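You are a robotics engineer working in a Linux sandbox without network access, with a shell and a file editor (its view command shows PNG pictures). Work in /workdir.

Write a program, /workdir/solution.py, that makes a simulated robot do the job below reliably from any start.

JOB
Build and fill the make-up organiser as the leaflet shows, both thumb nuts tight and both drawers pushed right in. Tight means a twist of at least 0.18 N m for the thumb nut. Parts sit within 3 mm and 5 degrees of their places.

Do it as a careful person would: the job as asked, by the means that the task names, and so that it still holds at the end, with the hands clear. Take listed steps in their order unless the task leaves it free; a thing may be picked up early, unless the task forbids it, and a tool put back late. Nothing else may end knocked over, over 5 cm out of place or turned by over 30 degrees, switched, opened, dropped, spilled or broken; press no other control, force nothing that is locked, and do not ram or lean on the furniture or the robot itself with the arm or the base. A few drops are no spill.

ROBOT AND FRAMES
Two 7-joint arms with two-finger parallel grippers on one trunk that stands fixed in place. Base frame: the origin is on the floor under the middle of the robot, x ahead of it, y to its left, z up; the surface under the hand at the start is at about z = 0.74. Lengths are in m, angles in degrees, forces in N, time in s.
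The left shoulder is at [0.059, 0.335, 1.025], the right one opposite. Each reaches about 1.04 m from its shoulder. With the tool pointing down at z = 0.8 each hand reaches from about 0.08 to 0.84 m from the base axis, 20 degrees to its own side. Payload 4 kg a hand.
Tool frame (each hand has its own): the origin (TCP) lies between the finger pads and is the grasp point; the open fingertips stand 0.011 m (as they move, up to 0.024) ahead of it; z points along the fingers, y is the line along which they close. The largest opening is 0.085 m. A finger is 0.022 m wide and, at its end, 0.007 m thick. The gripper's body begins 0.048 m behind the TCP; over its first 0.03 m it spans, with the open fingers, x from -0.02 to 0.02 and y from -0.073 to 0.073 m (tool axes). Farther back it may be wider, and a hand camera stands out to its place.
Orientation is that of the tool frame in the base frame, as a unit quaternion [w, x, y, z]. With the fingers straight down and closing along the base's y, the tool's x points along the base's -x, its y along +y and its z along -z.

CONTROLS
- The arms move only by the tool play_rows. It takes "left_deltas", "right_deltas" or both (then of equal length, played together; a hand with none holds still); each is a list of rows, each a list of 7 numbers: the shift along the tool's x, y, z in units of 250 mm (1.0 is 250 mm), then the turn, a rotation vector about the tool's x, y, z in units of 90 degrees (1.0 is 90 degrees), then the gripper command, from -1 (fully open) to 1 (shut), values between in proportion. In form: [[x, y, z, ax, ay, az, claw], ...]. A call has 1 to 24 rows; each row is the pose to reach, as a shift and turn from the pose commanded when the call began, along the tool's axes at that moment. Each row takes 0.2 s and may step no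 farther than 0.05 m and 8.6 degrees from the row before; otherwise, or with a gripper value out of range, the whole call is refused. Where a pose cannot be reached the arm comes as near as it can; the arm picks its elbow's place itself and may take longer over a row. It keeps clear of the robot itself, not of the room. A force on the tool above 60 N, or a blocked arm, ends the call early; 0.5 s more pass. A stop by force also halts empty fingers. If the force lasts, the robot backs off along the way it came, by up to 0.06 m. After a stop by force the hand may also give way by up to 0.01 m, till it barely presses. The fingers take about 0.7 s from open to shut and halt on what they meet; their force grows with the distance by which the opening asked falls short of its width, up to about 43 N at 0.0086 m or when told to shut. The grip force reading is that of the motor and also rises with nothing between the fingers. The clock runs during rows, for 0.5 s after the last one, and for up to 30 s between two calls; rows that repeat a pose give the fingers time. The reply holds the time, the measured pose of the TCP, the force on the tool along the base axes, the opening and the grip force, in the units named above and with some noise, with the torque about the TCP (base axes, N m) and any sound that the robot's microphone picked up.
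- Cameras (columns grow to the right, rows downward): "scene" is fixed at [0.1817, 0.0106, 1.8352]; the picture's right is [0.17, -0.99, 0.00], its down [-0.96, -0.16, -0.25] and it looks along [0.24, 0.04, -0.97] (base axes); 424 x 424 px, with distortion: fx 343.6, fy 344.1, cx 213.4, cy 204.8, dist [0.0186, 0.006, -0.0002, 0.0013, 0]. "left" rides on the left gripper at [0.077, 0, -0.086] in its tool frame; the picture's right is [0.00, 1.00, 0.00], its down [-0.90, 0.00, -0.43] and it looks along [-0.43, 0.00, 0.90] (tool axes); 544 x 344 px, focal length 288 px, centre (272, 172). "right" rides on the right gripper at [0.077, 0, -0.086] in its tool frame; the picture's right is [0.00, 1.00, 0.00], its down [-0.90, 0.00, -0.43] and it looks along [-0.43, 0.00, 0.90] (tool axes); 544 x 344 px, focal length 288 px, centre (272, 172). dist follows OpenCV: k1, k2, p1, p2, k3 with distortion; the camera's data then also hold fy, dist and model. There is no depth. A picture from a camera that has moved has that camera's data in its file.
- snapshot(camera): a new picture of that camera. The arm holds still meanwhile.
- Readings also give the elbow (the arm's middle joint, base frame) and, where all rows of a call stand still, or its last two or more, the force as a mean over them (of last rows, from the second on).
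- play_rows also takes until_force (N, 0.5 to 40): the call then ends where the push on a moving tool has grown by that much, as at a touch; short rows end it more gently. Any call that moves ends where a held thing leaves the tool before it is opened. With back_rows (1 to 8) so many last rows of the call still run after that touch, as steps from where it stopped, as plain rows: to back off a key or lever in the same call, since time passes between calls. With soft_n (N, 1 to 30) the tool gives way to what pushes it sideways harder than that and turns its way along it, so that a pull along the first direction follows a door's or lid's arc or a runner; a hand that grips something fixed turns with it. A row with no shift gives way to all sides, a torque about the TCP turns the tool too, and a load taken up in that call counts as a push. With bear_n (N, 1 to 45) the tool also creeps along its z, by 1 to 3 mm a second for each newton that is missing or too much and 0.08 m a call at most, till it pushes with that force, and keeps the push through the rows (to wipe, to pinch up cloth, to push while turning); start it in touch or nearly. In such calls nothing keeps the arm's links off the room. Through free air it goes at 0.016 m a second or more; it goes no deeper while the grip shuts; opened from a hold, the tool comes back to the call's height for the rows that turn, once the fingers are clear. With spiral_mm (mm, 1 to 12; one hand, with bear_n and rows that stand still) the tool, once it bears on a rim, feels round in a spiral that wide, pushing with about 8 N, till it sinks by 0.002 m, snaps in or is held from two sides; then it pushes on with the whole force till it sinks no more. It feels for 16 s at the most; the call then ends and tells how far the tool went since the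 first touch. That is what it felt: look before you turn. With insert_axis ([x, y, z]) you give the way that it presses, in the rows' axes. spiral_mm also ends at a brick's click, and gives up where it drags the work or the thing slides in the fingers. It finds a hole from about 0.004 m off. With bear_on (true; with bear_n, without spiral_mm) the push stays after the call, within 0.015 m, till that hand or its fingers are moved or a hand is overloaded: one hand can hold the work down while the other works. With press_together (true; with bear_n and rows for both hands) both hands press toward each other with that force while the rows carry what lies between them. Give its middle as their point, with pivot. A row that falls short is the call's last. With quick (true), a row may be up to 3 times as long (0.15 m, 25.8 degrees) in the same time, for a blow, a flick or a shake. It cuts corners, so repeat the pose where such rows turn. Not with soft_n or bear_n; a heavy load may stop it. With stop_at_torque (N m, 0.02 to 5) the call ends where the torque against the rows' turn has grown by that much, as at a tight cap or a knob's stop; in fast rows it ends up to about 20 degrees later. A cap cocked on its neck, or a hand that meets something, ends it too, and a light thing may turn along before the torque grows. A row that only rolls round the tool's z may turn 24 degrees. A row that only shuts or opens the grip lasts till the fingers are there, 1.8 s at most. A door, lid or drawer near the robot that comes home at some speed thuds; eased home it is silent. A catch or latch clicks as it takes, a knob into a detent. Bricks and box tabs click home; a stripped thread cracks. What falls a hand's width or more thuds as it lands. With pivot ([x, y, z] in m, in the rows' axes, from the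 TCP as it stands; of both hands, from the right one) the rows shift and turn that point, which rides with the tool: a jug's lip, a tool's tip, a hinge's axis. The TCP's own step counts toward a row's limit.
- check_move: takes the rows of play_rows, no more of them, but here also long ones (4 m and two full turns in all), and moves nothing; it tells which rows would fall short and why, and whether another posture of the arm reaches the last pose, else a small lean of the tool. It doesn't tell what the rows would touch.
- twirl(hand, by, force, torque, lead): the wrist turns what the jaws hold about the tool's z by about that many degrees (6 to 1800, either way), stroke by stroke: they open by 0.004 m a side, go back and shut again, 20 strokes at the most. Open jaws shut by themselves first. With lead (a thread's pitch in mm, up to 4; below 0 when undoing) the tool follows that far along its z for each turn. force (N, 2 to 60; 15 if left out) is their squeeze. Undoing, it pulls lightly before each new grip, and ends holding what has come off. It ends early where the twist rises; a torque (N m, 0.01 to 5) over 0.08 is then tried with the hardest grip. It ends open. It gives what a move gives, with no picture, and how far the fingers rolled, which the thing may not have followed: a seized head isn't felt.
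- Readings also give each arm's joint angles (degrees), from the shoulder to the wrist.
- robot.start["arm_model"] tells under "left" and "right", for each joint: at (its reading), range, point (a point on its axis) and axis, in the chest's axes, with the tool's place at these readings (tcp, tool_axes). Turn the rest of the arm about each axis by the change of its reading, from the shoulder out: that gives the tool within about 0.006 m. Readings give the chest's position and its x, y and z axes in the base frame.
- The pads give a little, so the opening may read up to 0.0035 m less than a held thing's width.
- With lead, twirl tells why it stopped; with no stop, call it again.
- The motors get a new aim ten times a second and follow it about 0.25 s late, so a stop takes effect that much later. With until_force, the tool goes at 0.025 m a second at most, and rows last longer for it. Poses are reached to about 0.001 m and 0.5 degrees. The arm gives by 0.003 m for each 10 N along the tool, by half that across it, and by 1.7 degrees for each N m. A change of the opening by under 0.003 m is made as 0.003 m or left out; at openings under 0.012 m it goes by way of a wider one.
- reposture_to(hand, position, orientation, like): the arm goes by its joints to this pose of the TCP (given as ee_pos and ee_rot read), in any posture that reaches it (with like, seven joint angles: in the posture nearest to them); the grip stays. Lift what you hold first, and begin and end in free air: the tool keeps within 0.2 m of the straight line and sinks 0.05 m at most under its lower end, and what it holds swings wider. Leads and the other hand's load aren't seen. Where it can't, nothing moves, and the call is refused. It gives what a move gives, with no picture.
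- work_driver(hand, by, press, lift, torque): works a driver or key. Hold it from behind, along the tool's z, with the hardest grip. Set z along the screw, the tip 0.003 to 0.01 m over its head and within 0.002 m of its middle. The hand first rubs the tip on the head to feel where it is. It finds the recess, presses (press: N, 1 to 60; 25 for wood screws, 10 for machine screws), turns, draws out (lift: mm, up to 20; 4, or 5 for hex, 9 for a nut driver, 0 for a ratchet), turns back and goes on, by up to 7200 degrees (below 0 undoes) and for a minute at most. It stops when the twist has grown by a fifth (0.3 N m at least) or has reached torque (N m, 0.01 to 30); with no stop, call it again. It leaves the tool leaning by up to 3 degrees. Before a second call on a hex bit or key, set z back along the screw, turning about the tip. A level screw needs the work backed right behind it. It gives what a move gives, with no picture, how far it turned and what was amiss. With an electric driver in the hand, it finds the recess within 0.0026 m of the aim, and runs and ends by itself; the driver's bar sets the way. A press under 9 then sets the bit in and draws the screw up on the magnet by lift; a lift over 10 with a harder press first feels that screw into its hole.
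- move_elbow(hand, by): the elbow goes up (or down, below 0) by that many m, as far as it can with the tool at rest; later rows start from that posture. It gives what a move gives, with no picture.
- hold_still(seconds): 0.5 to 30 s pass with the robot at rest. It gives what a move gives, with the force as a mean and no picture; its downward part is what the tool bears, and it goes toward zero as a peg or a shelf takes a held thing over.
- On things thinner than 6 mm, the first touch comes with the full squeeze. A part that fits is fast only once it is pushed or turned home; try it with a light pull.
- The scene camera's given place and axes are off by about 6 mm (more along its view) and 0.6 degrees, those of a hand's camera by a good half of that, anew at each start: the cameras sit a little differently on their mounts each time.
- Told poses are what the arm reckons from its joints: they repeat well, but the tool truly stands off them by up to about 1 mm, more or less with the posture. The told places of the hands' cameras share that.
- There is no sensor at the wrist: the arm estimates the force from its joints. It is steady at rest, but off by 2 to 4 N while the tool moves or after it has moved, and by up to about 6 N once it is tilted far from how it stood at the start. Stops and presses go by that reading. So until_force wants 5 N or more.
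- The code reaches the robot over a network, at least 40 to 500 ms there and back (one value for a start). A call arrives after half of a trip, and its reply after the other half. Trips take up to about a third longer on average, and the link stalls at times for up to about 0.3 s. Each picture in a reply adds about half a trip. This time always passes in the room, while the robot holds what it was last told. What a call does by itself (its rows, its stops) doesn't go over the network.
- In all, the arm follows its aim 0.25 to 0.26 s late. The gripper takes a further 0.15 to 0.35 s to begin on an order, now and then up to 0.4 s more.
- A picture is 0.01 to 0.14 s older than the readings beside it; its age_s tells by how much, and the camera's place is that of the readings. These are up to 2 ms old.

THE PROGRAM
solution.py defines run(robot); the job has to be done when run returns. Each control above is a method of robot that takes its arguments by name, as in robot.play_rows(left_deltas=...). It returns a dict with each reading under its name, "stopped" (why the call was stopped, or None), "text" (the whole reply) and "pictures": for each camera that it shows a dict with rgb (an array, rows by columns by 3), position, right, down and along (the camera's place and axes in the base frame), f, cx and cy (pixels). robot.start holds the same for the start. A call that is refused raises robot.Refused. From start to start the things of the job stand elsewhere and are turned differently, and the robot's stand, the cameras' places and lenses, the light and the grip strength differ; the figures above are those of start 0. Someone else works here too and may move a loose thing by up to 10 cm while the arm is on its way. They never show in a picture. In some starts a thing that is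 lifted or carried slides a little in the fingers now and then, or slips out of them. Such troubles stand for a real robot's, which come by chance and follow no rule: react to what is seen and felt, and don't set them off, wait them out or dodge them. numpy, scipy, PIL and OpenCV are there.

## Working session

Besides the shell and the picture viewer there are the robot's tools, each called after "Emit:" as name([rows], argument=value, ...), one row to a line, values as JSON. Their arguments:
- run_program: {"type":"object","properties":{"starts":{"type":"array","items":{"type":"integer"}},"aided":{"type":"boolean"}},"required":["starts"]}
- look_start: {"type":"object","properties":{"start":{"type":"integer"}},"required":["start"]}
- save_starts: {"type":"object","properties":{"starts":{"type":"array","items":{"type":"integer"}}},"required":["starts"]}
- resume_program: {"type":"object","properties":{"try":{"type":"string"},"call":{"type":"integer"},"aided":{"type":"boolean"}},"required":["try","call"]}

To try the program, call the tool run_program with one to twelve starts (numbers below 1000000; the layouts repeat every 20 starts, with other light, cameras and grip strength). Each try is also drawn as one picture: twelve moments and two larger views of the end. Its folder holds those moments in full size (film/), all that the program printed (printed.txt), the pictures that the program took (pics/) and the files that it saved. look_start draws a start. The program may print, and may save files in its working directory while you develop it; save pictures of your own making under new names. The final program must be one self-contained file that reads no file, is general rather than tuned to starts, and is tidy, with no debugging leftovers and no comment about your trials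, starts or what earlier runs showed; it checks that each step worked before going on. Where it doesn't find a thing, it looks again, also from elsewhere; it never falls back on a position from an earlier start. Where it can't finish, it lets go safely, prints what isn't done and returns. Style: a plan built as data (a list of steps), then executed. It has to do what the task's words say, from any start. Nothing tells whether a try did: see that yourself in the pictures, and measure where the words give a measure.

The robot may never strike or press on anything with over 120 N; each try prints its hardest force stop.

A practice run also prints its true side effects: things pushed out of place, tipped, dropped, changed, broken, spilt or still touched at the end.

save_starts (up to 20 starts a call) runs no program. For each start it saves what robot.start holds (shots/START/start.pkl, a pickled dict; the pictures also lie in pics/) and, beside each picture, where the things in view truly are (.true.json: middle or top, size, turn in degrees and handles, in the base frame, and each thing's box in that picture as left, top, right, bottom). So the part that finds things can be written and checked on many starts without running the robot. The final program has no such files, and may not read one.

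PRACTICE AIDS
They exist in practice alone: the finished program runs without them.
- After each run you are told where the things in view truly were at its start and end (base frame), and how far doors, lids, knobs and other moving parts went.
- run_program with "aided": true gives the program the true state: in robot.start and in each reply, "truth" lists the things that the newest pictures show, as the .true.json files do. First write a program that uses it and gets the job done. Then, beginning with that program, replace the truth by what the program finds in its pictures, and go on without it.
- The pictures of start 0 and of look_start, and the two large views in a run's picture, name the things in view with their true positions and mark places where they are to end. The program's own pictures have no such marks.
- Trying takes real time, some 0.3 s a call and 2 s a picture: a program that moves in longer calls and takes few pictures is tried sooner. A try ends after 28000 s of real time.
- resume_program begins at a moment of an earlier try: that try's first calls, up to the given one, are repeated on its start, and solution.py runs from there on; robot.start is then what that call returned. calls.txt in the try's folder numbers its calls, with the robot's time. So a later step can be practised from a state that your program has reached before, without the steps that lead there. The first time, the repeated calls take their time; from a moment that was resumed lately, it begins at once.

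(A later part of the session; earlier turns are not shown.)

```bash
cd /workdir && cat src/c_shapes.py
```

```text
# ---------------------------------------------------------------- the parts (sizes in mm)

OUTLINE = 1000


class Shape:
    """A part as boxes that it fills, and as points on the edges that show in pictures.

    A line on a rim also names the way in which the face below it looks: seen from behind that, it is an outline.
    """

    def __init__(self, boxes, lines=(), rings=(), rods=()):
        self.boxes = np.array(boxes, float).reshape(-1, 3, 2) * MM
        self.low, self.high = self.boxes[:, :, 0].min(0), self.boxes[:, :, 1].max(0)
        self.bounds = np.stack([self.low, self.high], 1)[None]
        self.corners = np.array(list(product(*self.bounds[0])))
        self.middle, self.radius = (self.low + self.high) / 2, np.linalg.norm(self.high - self.low) / 2
        self.rods = list(rods)
        self.lines = list(lines)
        points, tangents, groups = [np.zeros((0, 3))], [np.zeros((0, 3))], [np.zeros(0, int)]
        self.faces = np.zeros((OUTLINE, 3))
        for start, end, *face in self.lines:
            self.faces[len(groups)] = face or 0
            start, end = np.array(start, float), np.array(end, float)
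            length = np.linalg.norm(end - start)
            count = int(np.clip(length / 2, 2, 12 + length / 8))
            along = np.linspace(1.4, length - 1.4, count) / length
            points.append(start + along[:, None] * (end - start))
            tangents.append(np.tile((end - start) / length, (count, 1)))
            groups.append(np.full(count, len(groups)))
        for centre, axis, radius in rings:
            first, second = np.eye(3)[(axis + 1) % 3], np.eye(3)[(axis + 2) % 3]
            count = 4 * int(np.clip(radius, 3, 20))
            angle = (np.arange(count)[:, None] + 0.5) * 2 * np.pi / count
            points.append(centre + radius * (np.cos(angle) * first + np.sin(angle) * second))
            tangents.append(np.cos(angle) * second - np.sin(angle) * first)
            groups.append(100 + 8 * len(groups) + np.arange(count) * 4 // count)
        self.points = np.vstack(points) * MM
        self.tangents = np.vstack(tangents)
        self.groups = np.concatenate(groups)

    def edges(self, eye):
        """Edge points, their directions and the edge that each is on, with the rods' outlines from `eye`.

        A rod that only rounds off a corner names the quarter in which it shows.
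        """
        outline = ((eye - self.points) * self.faces[self.groups]).sum(1) < 0
        points, tangents, groups = [self.points], [self.tangents], [self.groups + OUTLINE * outline]
        for index, (start, end, radius, *quarter) in enumerate(self.rods):
            start, end = np.array(start) * MM, np.array(end) * MM
            axis = unit(end - start)
            toward = (eye - start) - (eye - start) @ axis * axis
            lean = radius * MM / max(np.linalg.norm(toward), 1e-6)
            if lean > 0.4:
                continue
            spine = start + np.linspace(0.12, 0.88, 8)[:, None] * (end - start)
            for side in (-1, 1):
                out = lean * unit(toward) + side * np.sqrt(1 - lean ** 2) * np.cross(axis, unit(toward))
                if quarter and (out * quarter < 0).any():
                    continue
                points.append(spine + radius * MM * out)
                tangents.append(np.tile(axis, (8, 1)))
                groups.append(np.full(8, 2 * OUTLINE + 4 * index + side))
        return np.vstack(points), np.vstack(tangents), np.concatenate(groups)

    def surface(self, pitch=0.006):
        """Points all over the part's boxes."""
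        clouds = []
        for box in self.boxes:
            axes = [np.linspace(low, high, max(2, int(np.ceil((high - low) / pitch)) + 1)) for low, high in box]
            cloud = np.stack(np.meshgrid(*axes), -1).reshape(-1, 3)
            clouds.append(cloud[((cloud == box[:, 0]) | (cloud == box[:, 1])).any(1)])
        return np.vstack(clouds)


def span(middle, width):
    return middle - width / 2, middle + width / 2


def loop(corners):
    return list(zip(corners, corners[1:] + corners[:1]))


def level_loop(x, y, width, depth, z, inset=0.0):
    """The four sides of a level rectangle, less `inset` at each rounded corner."""
    (x0, x1), (y0, y1) = span(x, width), span(y, depth)
    return ([((x0 + inset, side, z), (x1 - inset, side, z)) for side in (y0, y1)]
            + [((side, y0 + inset, z), (side, y1 - inset, z)) for side in (x0, x1)])


def sheet(outline, axis, thickness):
    """The edges of a sheet that stands across `axis`, cut to an outline of (along, z) corners."""
    def place(corner, across):
        return (across, *corner) if axis == 0 else (corner[0], across, corner[1])
    faces = [[place(corner, side * thickness / 2) for corner in outline] for side in (-1, 1)]
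    return loop(faces[0]) + loop(faces[1]) + list(zip(*faces))


def round_boxes(centre, axis, radius, extent):
    """Three boxes that fill most of a cylinder."""
    boxes = []
    for angle in np.radians((20, 45, 70)):
        box = [extent] * 3
        box[(axis + 1) % 3] = span(centre[(axis + 1) % 3], 2 * radius * np.cos(angle))
        box[(axis + 2) % 3] = span(centre[(axis + 2) % 3], 2 * radius * np.sin(angle))
        boxes.append(box)
    return boxes


SHEET = 5.0
WALL_X = (-129.0, -43.0, 43.0, 129.0)
TAB_Y = (-35.0, 30.0)
TAB_DEPTH = 7.0
DECK_Y = -31.0
DECK_Z = 40.0
DIVIDER_Y, MIRROR_Y = 8.0, 52.0
WALL_TOP = 75.0
STUD_X, STUD_TOP = 152.0, 57.0
WELL_X = (-27.0, 0.0, 27.0)
BASE_TOP = 16.0
SLOT = (5.5, 20.5)
WELL, WELL_DEPTH = 19.4, 8.0
DRAWER = (79.0, 58.0, 38.0)
KNOB_Z, KNOB_LENGTH = 20.0, 15.0
CUP = (78.0, 36.0, 98.0)
CORNER = 5.0
LIPSTICK = (18.0, 18.0, 82.0)
NUT_RADIUS, NUT_HEIGHT = 13.0, 13.0


def base_shape():
    lines = level_loop(0, 0, 340, 140, 0)
    for x in WALL_X:
        for y in TAB_Y:
            lines += level_loop(x, y, *SLOT, 0)
    for x in WELL_X:
        lines += level_loop(x, DECK_Y, WELL, WELL, 0)
    boxes, rods = [[(-170, 170), (-70, 70), (-8, 0)]], []
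    for x in (-STUD_X, STUD_X):
        boxes += round_boxes((x, DECK_Y, 0), 2, 8, (0, DECK_Z)) + [[span(x, 4), span(DECK_Y, 4), (DECK_Z, STUD_TOP)]]
        rods += [((x, DECK_Y, 4), (x, DECK_Y, DECK_Z), 7.8), ((x, DECK_Y, 46), (x, DECK_Y, STUD_TOP - 1), 2.9)]
    return Shape(boxes, lines, rods=rods)


def wall_shape():
    front, step, rear, low, top, notch = -60, -2, 62, DECK_Z, WALL_TOP, WALL_TOP / 2
    outline = [(front, 0)]
    for y in TAB_Y:
        outline += [(y - 10, 0), (y - 10, -TAB_DEPTH), (y + 10, -TAB_DEPTH), (y + 10, 0)]
    outline += [(rear, 0), (rear, top)]
    for y in (MIRROR_Y, DIVIDER_Y):
        outline += [(y + 2.85, top), (y + 2.85, notch), (y - 2.85, notch), (y - 2.85, top)]
    outline += [(step, top), (step, low), (DECK_Y + 10, low), (DECK_Y + 10, low + 4.6),
                (DECK_Y - 10, low + 4.6), (DECK_Y - 10, low), (front, low)]
    pieces = [((front, rear), (0, notch)), ((front, step), (notch, low)), (span(DECK_Y, 20), (low, low + 4.6)),
              ((step, DIVIDER_Y - 3), (notch, top)), ((DIVIDER_Y + 3, MIRROR_Y - 3), (notch, top)),
              ((MIRROR_Y + 3, rear), (notch, top))] + [(span(y, 20), (-TAB_DEPTH, 0)) for y in TAB_Y]
    return Shape([[span(0, SHEET), y, z] for y, z in pieces], sheet(outline, 0, SHEET))


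def panel_shape(disc):
    top, notch = WALL_TOP, WALL_TOP / 2
    outline, cuts = [(-142, top), (-142, 0)], [-142]
    for x in WALL_X:
        outline += [(x - 3, 0), (x - 3, notch), (x + 3, notch), (x + 3, 0)]
        cuts += [x - 3, x + 3]
    outline += [(142, 0), (142, top)]
    cuts += [142]
    across = span(0, SHEET)
    boxes = [[(-142, 142), across, (notch, top)]] + [[x, across, (0, notch)] for x in zip(cuts[::2], cuts[1::2])]
    rings = []
    if disc:
        boxes += round_boxes((0, 0, 123), 1, 55, across)
        rings = [((0, y, 123), 1, 55.0) for y in across]
    return Shape(boxes, sheet(outline, 1, SHEET), rings)


def deck_shape():
    lines = level_loop(0, 0, 336, 57, SHEET)
    for x in WALL_X:
        lines += level_loop(x, 0, *SLOT, SHEET)
    for x in WELL_X:
        lines += level_loop(x, 0, WELL, WELL, SHEET)
    for x in (-STUD_X, STUD_X):
        lines += level_loop(x, 0, 6.6, 6.6, SHEET)
    return Shape([[(-168, 168), (-28.5, 28.5), (0, SHEET)]], lines)


def tub_shape(size, side, knob):
    width, depth, height = size
    lines = [(start, end, *sign * unit(np.add(start, end) * (1, 1, 0))) for sign, less, inset in ((1, 0, 4), (-1, 2 * side, 3))
             for start, end in level_loop(0, 0, width - less, depth - less, height - 0.6, inset)]
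    lines += level_loop(0, 0, width, depth, 0.6, 4)
    boxes = [[span(0, width - 3), span(0, depth - 3), (0, side)]]
    for sign in (-1, 1):
        boxes += [[span(sign * (width - side) / 2, side), span(0, depth - 2 * CORNER), (0, height)],
                  [span(0, width - 2 * CORNER), span(sign * (depth - side) / 2, side), (0, height)]]
    rods, rings = [], []
    for x, y in product((-1, 1), (-1, 1)):
        boxes.append([span(x * (width / 2 - 3.6), 4), span(y * (depth / 2 - 3.6), 4), (0, height)])
        axis = (x * (width / 2 - CORNER), y * (depth / 2 - CORNER))
        rods.append(((*axis, 0), (*axis, height), CORNER, (x, y, 0)))
    if knob:
        ends = (-depth / 2 - KNOB_LENGTH, -depth / 2)
        boxes += round_boxes((0, 0, KNOB_Z), 1, 7, ends)
        rods.append(((0, ends[0], KNOB_Z), (0, ends[1], KNOB_Z), 7.3))
        rings.append(((0, ends[0], KNOB_Z), 1, 7.3))
    return Shape(boxes, lines, rings, rods)


def lipstick_shape():
    width, _, height = LIPSTICK
    half = width / 2
    lines = level_loop(0, 0, width, width, height, 1) + level_loop(0, 0, width, width, 0, 1)
    lines += [((x, y, 0), (x, y, height)) for x in (0.3 - half, half - 0.3) for y in (0.3 - half, half - 0.3)]
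    return Shape([[span(0, width - 0.6), span(0, width - 0.6), (0, height)]], lines)


def nut_shape():
    rings = [((0, 0, NUT_HEIGHT), 2, NUT_RADIUS), ((0, 0, NUT_HEIGHT), 2, 3.2), ((0, 0, 4), 2, NUT_RADIUS)]
    return Shape(round_boxes((0, 0, 0), 2, NUT_RADIUS, (0, NUT_HEIGHT)), rings=rings)


def rack_shape(axis, size, slots):
    """A plate with a pair of rails for each sheet that stands across `axis`."""
    boxes = [[span(0, size[0]), span(0, size[1]), (0, 8)]]
    for place in slots:
        for side in (-1, 1):
            boxes.append([span(0, size[0]), span(0, size[1]), (8, 25)])
            boxes[-1][axis] = span(place + side * 6, 5)
    return Shape(boxes)


def leaflet_shape():
    """The board, with the prop behind it in steps."""
    boxes = [[(-211, 211), (y, y + 43), (0.53 * y, 325 - 1.34 * y)] for y in (0, 43, 86, 129)]
    corners = [(-210, 0, 320), (-210, 0, 0), (210, 0, 0), (210, 0, 320)]
    return Shape(boxes, list(zip(corners, corners[1:])))


def fingertip(gap):
    """How far (m) the fingertips stand ahead of the TCP at this opening."""
    return 0.0243 - 0.05715 + np.sqrt(0.05715 ** 2 - (gap / 2 - 0.0057) ** 2)


@lru_cache(None)
def gripper_shape(millimetres):
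    half, tip = millimetres / 2, fingertip(millimetres * MM) / MM
    boxes = [[(-20, 20), (-40, 40), (-80, -48)], [(-40, 40), (-45, 45), (-310, -78)],
             [(40, 92), (-48, 48), (-125, -92)]]
    for side in (-1, 1):
        for x, y, z in (((-11, 11), (half, half + 7.5), (tip - 38, tip)),
                        ((-8, 8), (half + 7, half + 14), (tip - 38, tip - 7)),
                        ((-14, 14), (half + 1, half + 25), (tip - 60, tip - 37)),
                        ((-20, 20), (max(half - 16, 3), half + 16), (-75, tip - 40)),
                        ((-14, 14), (half + 20, half / 2 + 53), (-80, tip - 47))):
            boxes.append([x, sorted((side * y[0], side * y[1])), z])
    return Shape(boxes)


RACKED_WALLS, RACKED_PANELS = (-63.0, -21.0, 21.0, 63.0), (22.0, -22.0)
SHAPES = {"base": base_shape(), "wall": wall_shape(), "mirror": panel_shape(True), "divider": panel_shape(False),
          "deck": deck_shape(), "nut": nut_shape(), "drawer": tub_shape(DRAWER, 2.5, True),
          "cup": tub_shape(CUP, 2.5, False), "lipstick": lipstick_shape(), "leaflet": leaflet_shape(),
          "wall rack": rack_shape(0, (168, 112), RACKED_WALLS), "panel rack": rack_shape(1, (202, 82), RACKED_PANELS),
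          "deck rest": Shape([[(-120, 120), (-16, 16), (0, 11)]]), "unknown": Shape([[(150, 1100), (-900, 900), (0, 300)]])}
FRAME_PARTS = ("wall", "mirror", "divider", "deck")
STANDERS = ("nut", "drawer", "cup", "lipstick")
PARTS = FRAME_PARTS + STANDERS
COLOUR_OF = {"base": "pine", "wall": "white", "mirror": "pink", "divider": "pink", "deck": "cherry", "nut": "gold",
             "drawer": "green", "cup": "purple", "leaflet": "white", "wall rack": "oak", "panel rack": "oak"}


class Thing:
    """A part and its pose: in the robot's base frame, or in the frame of the hand or thing that holds it."""

    def __init__(self, kind, pose, colour=None, holder=None):
        self.kind, self.pose, self.holder = kind, pose, holder
        self.colour = colour or COLOUR_OF.get(kind)
        self.shape = SHAPES[kind]

    def placed(self, tools=None):
        if self.holder is None:
            return self.pose
        return (tools[self.holder] if self.holder in HANDS else self.holder.placed(tools)) @ self.pose

    def pivot(self):
        """The frame, in the holder's axes, in which the pose may be off: at the TCP, else at the thing."""
        return np.eye(4) if self.holder in HANDS else shift(*self.pose[:3, 3])
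```

```bash
cd /workdir && cat src/d_fit.py src/e_rig.py
```

```text
# ---------------------------------------------------------------- fitting parts to pictures

class View:
    """A hand camera's picture, with the poses and openings of both hands when it was taken."""

    def __init__(self, picture, hand, tools, gaps, mounts):
        self.hand, self.tools, self.gaps, self.mounts = hand, tools, gaps, mounts
        self.rgb = np.asarray(picture["rgb"], np.float32)
        self.smooth = cv2.GaussianBlur(self.rgb, (0, 0), 0.7)
        self.focal = picture["f"]
        self.centre = np.array([picture["cx"], picture["cy"]]) - 0.5
        self.size = np.array(self.rgb.shape[1::-1])
        self.error = np.eye(4)
        self.grippers = {name: gripper_shape(round(gaps[name] / MM)) for name in HANDS}

    def camera(self, thing=None):
        """The camera's pose; the arm's own error doesn't count for what this hand holds."""
        riding = thing is not None and thing.holder == self.hand
        return self.tools[self.hand] @ (np.eye(4) if riding else self.error) @ self.mounts[self.hand]

    def pixels(self, local):
        return self.focal * local[..., :2] / np.maximum(local[..., 2:], 1e-4) + self.centre

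    def project(self, points):
        return self.pixels(apply(inv(self.camera()), points))

    def inside(self, pixels, margin=3):
        return ((pixels >= margin) & (pixels < self.size - 1 - margin)).all(-1)

    def blockers(self, things, seen):
        """What may stand between the camera and the thing `seen`: shapes, their poses and how much to grow them."""
        return ([(thing.shape, thing.placed(self.tools), -0.0002 if thing is seen else 0.0004) for thing in things]
                + [(self.grippers[name], self.tools[name], 0.0008 if name == self.hand else 0.004) for name in HANDS])


def hidden(points, eye, blockers):
    """Which of the points lie behind one of the blockers."""
    behind = np.zeros(len(points), bool)
    for shape, pose, grow in blockers:
        back = inv(pose)
        start = apply(back, points)
        ray = apply(back, eye) - start
        ray[np.abs(ray) < 1e-9] = 1e-9
        near = ~behind & crosses(start, ray, shape.bounds, grow)
        if near.any():
            behind[near] = crosses(start[near], ray[near], shape.boxes, grow)
    return behind


def crosses(start, ray, boxes, grow):
    """Whether each ray meets any of the boxes between its start and nine tenths of its length."""
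    first = (boxes[None, :, :, 0] - grow - start[:, None]) / ray[:, None]
    second = (boxes[None, :, :, 1] + grow - start[:, None]) / ray[:, None]
    enter, leave = np.minimum(first, second).max(2), np.maximum(first, second).min(2)
    return ((leave > np.maximum(enter, 0.008)) & (enter < 0.9)).any(1)


def sample(image, pixels):
    shape = pixels.shape[:-1]
    flatted = pixels.reshape(-1, 2).astype(np.float32)
    padded = np.vstack([flatted, np.zeros((-len(flatted) % 256 + 256, 2), np.float32)]).reshape(-1, 256, 2)
    values = cv2.remap(image, padded, None, cv2.INTER_LINEAR, borderMode=cv2.BORDER_REPLICATE)
    return values.reshape(-1, *image.shape[2:])[:len(flatted)].reshape(*shape, *image.shape[2:])


class Sighting:
    """The edge points of one thing that one view should show, and where the picture has them.

    Its grain is how many pixels an edge may be off: more than one where the camera is very near.
    """

    def __init__(self, thing, view, scene):
        self.thing, self.view = thing, view
        pose, camera = thing.placed(view.tools), view.camera(thing)
        self.points, self.tangents, self.groups = thing.shape.edges(apply(inv(pose), camera[:3, 3]))
        self.project()
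        self.keep(view.inside(self.pixels, 4) & (self.local[:, 2] > 0.03) & (self.stretch > 0.25))
        scene = [thing] + [other for other in scene if other is not thing]
        self.keep(~hidden(apply(pose, self.points), camera[:3, 3], view.blockers(scene, thing)))
        self.keep(~self.crowded())
        self.grain = max(1.0, 0.15 / np.median(np.r_[self.local[:, 2], 1.0]))

    def keep(self, mask):
        self.points, self.tangents, self.groups = self.points[mask], self.tangents[mask], self.groups[mask]
        self.project()

    def project(self):
        view = self.view
        self.relative = inv(view.camera(self.thing)) @ self.thing.placed(view.tools)
        self.local = apply(self.relative, self.points)
        self.pixels = view.pixels(self.local)
        along = view.pixels(self.local + 1e-4 * self.tangents @ self.relative[:3, :3].T) - self.pixels
        self.stretch = np.linalg.norm(along, axis=1) * self.local[:, 2] / view.focal / 1e-4
        self.along = unit(along)
        self.normals = self.along[:, ::-1] * (1, -1)

    def spacing(self, other):
        """How many pixels each point of another sighting lies across from each of these, where they run side by side."""
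        step = other.pixels[None] - self.pixels[:, None]
        beside = np.abs(np.einsum("ijk,ik->ij", step, self.along)) < (7 if other is self else 10)
        parallel = np.abs(self.along @ other.along.T) > 0.95
        return np.where(beside & parallel, np.abs(np.einsum("ijk,ik->ij", step, self.normals)), np.inf)

    def crowded(self):
        """Points with another edge so close beside them that the two blur into one; an outline outshines a crease."""
        across, outline = self.spacing(self), self.groups >= OUTLINE
        return ((across > 0.35) & (across < 2.6) & (self.groups[:, None] != self.groups) & (outline[:, None] <= outline)).any(1)

    def search(self, radius):
        """Look along each point's normal for the likeliest edge within `radius` pixels."""
        offsets = np.arange(-radius - 1, radius + 1.01, 0.5)
        grid = (self.pixels[:, None, None] + offsets[None, :, None, None] * self.normals[:, None, None]
                + np.array([-1.0, 0, 1.0])[None, None, :, None] * self.along[:, None, None])
        profile = sample(self.view.smooth, grid).mean(2)
        contrast = (np.linalg.norm(profile[:, 2:] - profile[:, :-2], axis=2)
                    / np.sqrt(np.linalg.norm(profile[:, 1:-1], axis=2) + 40))
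        middle, before, after = contrast[:, 1:-1], contrast[:, :-2], contrast[:, 2:]
        peaks = (middle >= before) & (middle > after) & (middle > 0.3)
        merit = peaks * np.sqrt(middle) * np.exp(-0.5 * (offsets[2:-2] / (0.7 * radius)) ** 2)
        best = (np.arange(len(merit)), merit.argmax(1))
        bend = np.minimum(before[best] + after[best] - 2 * middle[best], -1e-6)
        found = offsets[2:-2][best[1]] + 0.25 * (before[best] - after[best]) / bend
        self.strength = np.where(peaks[best], np.minimum(middle[best] / 1.2, 1.0), 0.0)
        self.found = self.pixels + np.where(peaks[best], found, 0)[:, None] * self.normals

    def misses(self):
        self.project()
        return ((self.found - self.pixels) * self.normals).sum(1)

    def swelling(self):
        """How each point's picture moves along its normal if the part is a little larger than its model."""
        return ((self.pixels - self.pixels.mean(0)) * self.normals).sum(1) * 0.0004 / self.thing.shape.radius

    def slopes(self, origin):
        """How each point's picture moves along its normal with a twist in the frame `origin` (camera axes)."""
        depth = self.local[:, 2]
        gradient = self.view.focal / depth[:, None] * np.c_[self.normals, -(self.normals * self.local[:, :2]).sum(1) / depth]
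        gradient, points = gradient @ origin[:3, :3], apply(inv(origin), self.local)
        return np.hstack([gradient, np.cross(points, gradient)])


def spread(x, y, z, about_x, about_y, about_z):
    """Standard deviations of a pose, given in mm and degrees."""
    return np.r_[np.array([x, y, z]) * MM, np.radians([about_x, about_y, about_z])]


STANDING = spread(20, 20, 0.03, 0.01, 0.01, 20)
SLID = spread(3, 3, 0.3, 0.05, 0.05, 2)
JOLTED = spread(1.5, 1.5, 3, 1.5, 1.5, 1.5)
TUMBLED = spread(5, 5, 5, 5, 5, 5)
ARM_ERROR = spread(0.3, 0.3, 0.3, 0.04, 0.04, 0.04)
MOUNT_ERROR = spread(3, 3, 3, 0.4, 0.4, 0.4)


def fit(freedom, views, scene, radii=(5, 3, 2, 1.5), calibrate=False, priors=None, riders=()):
    """Move things (thing: standard deviations) till their edges lie on those in the views.

    The edges of `riders` count for the things that hold them. The last view is taken as true, the
    others may be off by the arm's error. With `calibrate` the cameras' mounts move too. A held
    thing's edges don't count where those of another could be taken for them. Gives for each thing
    the share of its edge points that were found.
    """
    things = list(freedom)
    watched = things + [rider for rider in riders if rider not in freedom]
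    hands = sorted({view.hand for view in views}) if calibrate else []
    mounts = views[0].mounts
    for view in views:
        view.error = np.eye(4)
    loose = views if calibrate else views[:-1]
    blocks = things + loose + hands
    pivots = {thing: thing.pivot() for thing in things}
    origins = {thing: (priors or {}).get(thing, thing.pose) for thing in things}
    arm_errors = [ARM_ERROR * (1 if calibrate or view.hand == views[-1].hand else 4) for view in loose]
    stiffness = np.concatenate([freedom[thing] for thing in things] + arm_errors + [MOUNT_ERROR] * len(hands)) ** -2.0
    for radius in radii:
        sightings = [Sighting(thing, view, scene) for thing in watched for view in views]
        for held, other in product(sightings, sightings):
            if held.view is other.view and held.thing.holder in HANDS and other.thing is not held.thing:
                held.keep(~(held.spacing(other) < radius + 1).any(1))
        sightings = [sighting for sighting in sightings if len(sighting.points)]
        for sighting in sightings:
            sighting.search(max(radius, round(3 * sighting.grain) / 2))
        for scale in radius * np.array([1.0, 0.6, 0.4, 0.3]):
            errors = [inv(pivots[thing]) @ thing.pose @ inv(origins[thing]) @ pivots[thing] for thing in things]
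            errors += [view.error for view in loose] + [inv(CAMERA_MOUNT) @ mounts[hand] for hand in hands]
            normal = np.diag(stiffness)
            pull = -stiffness * np.concatenate([to_vector(error) for error in errors])
            for sighting in sightings:
                thing, view, misses = sighting.thing, sighting.view, sighting.misses()
                columns = {}
                for mover in (thing, thing.holder):
                    if mover in freedom:
                        pivot = mover.placed(view.tools) @ inv(mover.pose) @ pivots[mover]
                        columns[blocks.index(mover)] = sighting.slopes(inv(view.camera(thing)) @ pivot)
                if view in loose and thing.holder != view.hand:
                    columns[blocks.index(view)] = -sighting.slopes(inv(mounts[view.hand]))
                if calibrate:
                    columns[blocks.index(view.hand)] = -sighting.slopes(np.eye(4))
                weights = sighting.strength / (1 + (misses / max(scale, 0.45 * sighting.grain)) ** 2) ** 2
                weights /= 0.3 ** 2 + 0.12 ** 2 * np.bincount(sighting.groups, weights)[sighting.groups]
                slopes = np.hstack(list(columns.values()))
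                index = np.concatenate([np.arange(6 * block, 6 * block + 6) for block in columns])
                swelling = sighting.swelling()
                weighted = slopes.T * weights
                weighted -= np.outer(weighted @ swelling, weights * swelling) / (weights @ swelling ** 2 + 1)
                normal[np.ix_(index, index)] += weighted @ slopes
                pull[index] += weighted @ misses
            for block, step in zip(blocks, np.linalg.solve(normal, pull).reshape(-1, 6)):
                if isinstance(block, Thing):
                    block.pose = pivots[block] @ from_vector(step) @ inv(pivots[block]) @ block.pose
                elif isinstance(block, View):
                    block.error = block.error @ from_vector(step)
                else:
                    mounts[block] = mounts[block] @ from_vector(step)
    shares = {}
    for thing in things:
        own = [s for s in sightings if s.thing is thing or s.thing.holder is thing and s.thing not in freedom]
        hits = np.concatenate([(np.abs(s.misses()) < s.grain) & (s.strength > 0) for s in own] + [np.zeros(0)])
        shares[thing] = hits.sum() / max(len(hits), 15)
    return shares


def best_fit(thing, poses, freedom, views, scene, radii=(4, 3, 2, 1.5), riders=()):
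    """Fit a thing from each of these poses and keep the best outcome; the first has a head start. Gives its share."""
    outcomes = []
    for thing.pose in poses:
        share = fit({thing: freedom}, views, scene, radii, riders=riders)[thing]
        outcomes.append((share + 0.06 * (not outcomes), share, thing.pose))
    _, share, thing.pose = max(outcomes, key=lambda outcome: outcome[0])
    return share


def nearby(pose):
    """A pose and those a wall's thickness beside it, from which a fit may settle on other edges."""
    return [pose @ at(x, y, 0) for x, y in product((0, -2.4, 2.4), repeat=2)]


def edge_share(thing, pose, views, scene, radius):
    """How well the views have edges within `radius` pixels of those of a thing at this pose."""
    thing.pose, hits = pose, [np.zeros(0)]
    for view in views:
        sighting = Sighting(thing, view, scene)
        if len(sighting.points):
            sighting.search(radius)
            hits.append(sighting.strength * np.exp(-(sighting.misses() / radius) ** 2))
    return np.concatenate(hits).sum() / max(sum(map(len, hits)), 15)


def in_sight(thing, views, scene):
    """Whether the views should show enough of a thing to judge its pose."""
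    return sum(len(Sighting(thing, view, scene).points) for view in views) >= 24


def seems_gone(thing, view, scene):
    """Whether a view should show a thing plainly but has few of its edges."""
    sighting = Sighting(thing, view, scene)
    if len(sighting.points) < 0.3 * len(thing.shape.points) or sighting.local[:, 2].mean() > 0.55:
        return False
    sighting.search(2.5)
    return (sighting.strength > 0).mean() < 0.25


# ---------------------------------------------------------------- moving the robot

SHORT = "it fell short"
LANDING = spread(0.35, 0.35, 0.35, 0.2, 0.2, 0.2)
AIM_DRIFT = spread(0.1, 0.1, 0.1, 0.03, 0.03, 0.03)


class Trouble(Exception):
    """A step didn't go as it should."""


class Rig:
    """The robot's newest readings, its arms and the calibration of the hand cameras."""

    def __init__(self, robot):
        self.robot = robot
        self.readings = robot.start
        self.mounts = {hand: CAMERA_MOUNT.copy() for hand in HANDS}
        self.arms = {hand: Arm(self, hand) for hand in HANDS}

    def call(self, control, **arguments):
        try:
            self.readings = getattr(self.robot, control)(**arguments)
        except self.robot.Refused as refusal:
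            raise Trouble(f"{control} was refused: {refusal}")
        called(self, control, arguments)  #dbg
        return self.readings

    def tools(self):
        return {hand: arm.pose() for hand, arm in self.arms.items()}

    def gaps(self):
        return {hand: arm.gap() for hand, arm in self.arms.items()}

    def look(self, *hands):
        """Pictures of these hands' cameras, once the arms are at rest."""
        self.call("hold_still", seconds=0.5)
        pictures = {hand: self.robot.snapshot(camera=hand)["pictures"][hand] for hand in hands}
        tools = self.tools()
        for hand, picture in pictures.items():
            axes = Rotation.from_matrix(np.array([picture["right"], picture["down"], picture["along"]]).T)
            tools[hand] = frame(picture["position"], axes.as_matrix()) @ inv(CAMERA_MOUNT)
            self.arms[hand].note_pictured(tools[hand])
        views = [View(pictures[hand], hand, tools, self.gaps(), self.mounts) for hand in hands]
        pictured(views)  #dbg
        return views


class Arm:
    """One arm. Poses are those of the TCP, in the frame in which its camera's places are told.

    Rows count from the pose last commanded, which the robot doesn't tell. `aim` is an estimate of it,
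    and `doubt` its covariance; each landing in free air improves it.
    """

    def __init__(self, rig, hand):
        self.rig, self.hand = rig, hand
        self.offset = np.zeros(3)
        self.claw = -1.0
        self.aim_anew()

    def reading(self, name):
        return self.rig.readings[f"{self.hand}_{name}"]

    def told(self):
        w, x, y, z = self.reading("ee_rot")
        return frame(self.reading("ee_pos"), Rotation.from_quat([x, y, z, w]).as_matrix())

    def pose(self):
        return shift(*self.offset) @ self.told()

    def aimed(self):
        return shift(*self.offset) @ self.aim

    def gap(self):
        return self.reading("finger_gap")

    def wound_up(self):
        """Whether the upper arm has rolled so far that the shoulder may run into its stop."""
        return abs(self.reading("joint angles")[2]) > 95

    def note_pictured(self, tool):
        self.offset = tool[:3, 3] - self.told()[:3, 3]

    def aim_anew(self):
        self.aim, self.doubt = self.told(), np.diag(spread(2, 2, 2, 0.5, 0.5, 0.5) ** 2)

    def aim_at(self, pose):
        back = inv(pose) @ self.aim
        carry = np.kron(np.eye(2), back[:3, :3])
        carry[:3, 3:] = np.cross(back[:3, 3], back[:3, :3].T).T
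        self.aim, self.doubt = pose, carry @ self.doubt @ carry.T + np.diag(AIM_DRIFT ** 2)

    def note_landed(self):
        gain = self.doubt @ inv(self.doubt + np.diag(LANDING ** 2))
        self.aim = self.aim @ from_vector(gain @ to_vector(inv(self.aim) @ self.told()))
        self.doubt = self.doubt - gain @ self.doubt

    def play(self, poses, free=True, **options):
        """Play poses as rows; `free` says that the last one is in free air. Gives why it was stopped, if it was."""
        while len(poses):
            rows, poses = shift(*-self.offset) @ np.array(poses[:20]), poses[20:]
            steps = [to_vector(inv(self.aim) @ pose) for pose in rows]
            deltas = [[float(value) for value in (*step[:3] / 0.25, *step[3:] / (np.pi / 2), self.claw)] for step in steps]
            stopped = self.rig.call("play_rows", **{self.hand + "_deltas": deltas}, **options)["stopped"]
            self.aim_at(rows[-1])
            distance, angle = apart(self.aim, self.told())
            if stopped or free and (distance > 0.004 or angle > 2):
                if not stopped: log("   short", self.hand, md(inv(self.aim) @ self.told()), self.reading("joint angles"))  #dbg
                self.aim_anew()
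                return stopped or SHORT
        if free:
            self.note_landed()
        return None

    def follow(self, poses):
        """Play poses through free air. Tells whether the arm got to the last one."""
        stopped = self.play(poses)
        if stopped not in (None, SHORT):
            raise Trouble(f"the {self.hand} arm was stopped: {stopped}")
        return stopped is None

    def go(self, target, pace=0.04):
        if not any(self.follow(between(self.aimed(), target, pace)) for _ in range(3)):
            raise Trouble(f"the {self.hand} arm didn't get where it should")

    def feel(self, target, force=5, pace=0.003):
        """Go straight to a pose, or till the push has grown by `force`. Tells whether something was met."""
        return self.play(between(self.aimed(), target, pace), free=False, until_force=force) is not None

    def bear(self, direction, force, **options):
        """Push along a direction (base axes) with this force; the tool stays where that takes it."""
        axis = [float(value) for value in direction @ self.aim[:3, :3]]
        self.play([self.aimed()] * 3, free=False, bear_n=force, insert_axis=axis, **options)
        self.aim_anew()

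    def twirl(self, degrees, **options):
        """Turn what the jaws hold, stroke by stroke. Gives why it stopped, if it did."""
        stopped = self.rig.call("twirl", hand=self.hand, by=degrees, **options)["stopped"]
        self.claw = 1 - 2 * self.gap() / OPENING
        self.aim_anew()
        return stopped

    def raise_elbow(self):
        self.rig.call("move_elbow", hand=self.hand, by=0.3)
        self.aim_anew()

    def swing(self, target, joints):
        """Go to a pose by the joints, ending in the posture nearest to `joints`."""
        told = shift(*-self.offset) @ target
        x, y, z, w = Rotation.from_matrix(told[:3, :3]).as_quat()
        stopped = self.rig.call("reposture_to", hand=self.hand, position=told[:3, 3].tolist(),
                                orientation=[float(w), float(x), float(y), float(z)], like=joints)["stopped"]
        self.aim_anew()
        if stopped:
            raise Trouble(f"the {self.hand} arm didn't get where it should: {stopped}")

    def jaws(self, gap):
        claw = float(np.clip(1 - 2 * gap / OPENING, -1, 1))
        if claw != self.claw:
            self.claw = claw
            self.play([self.aimed()], free=False)
```

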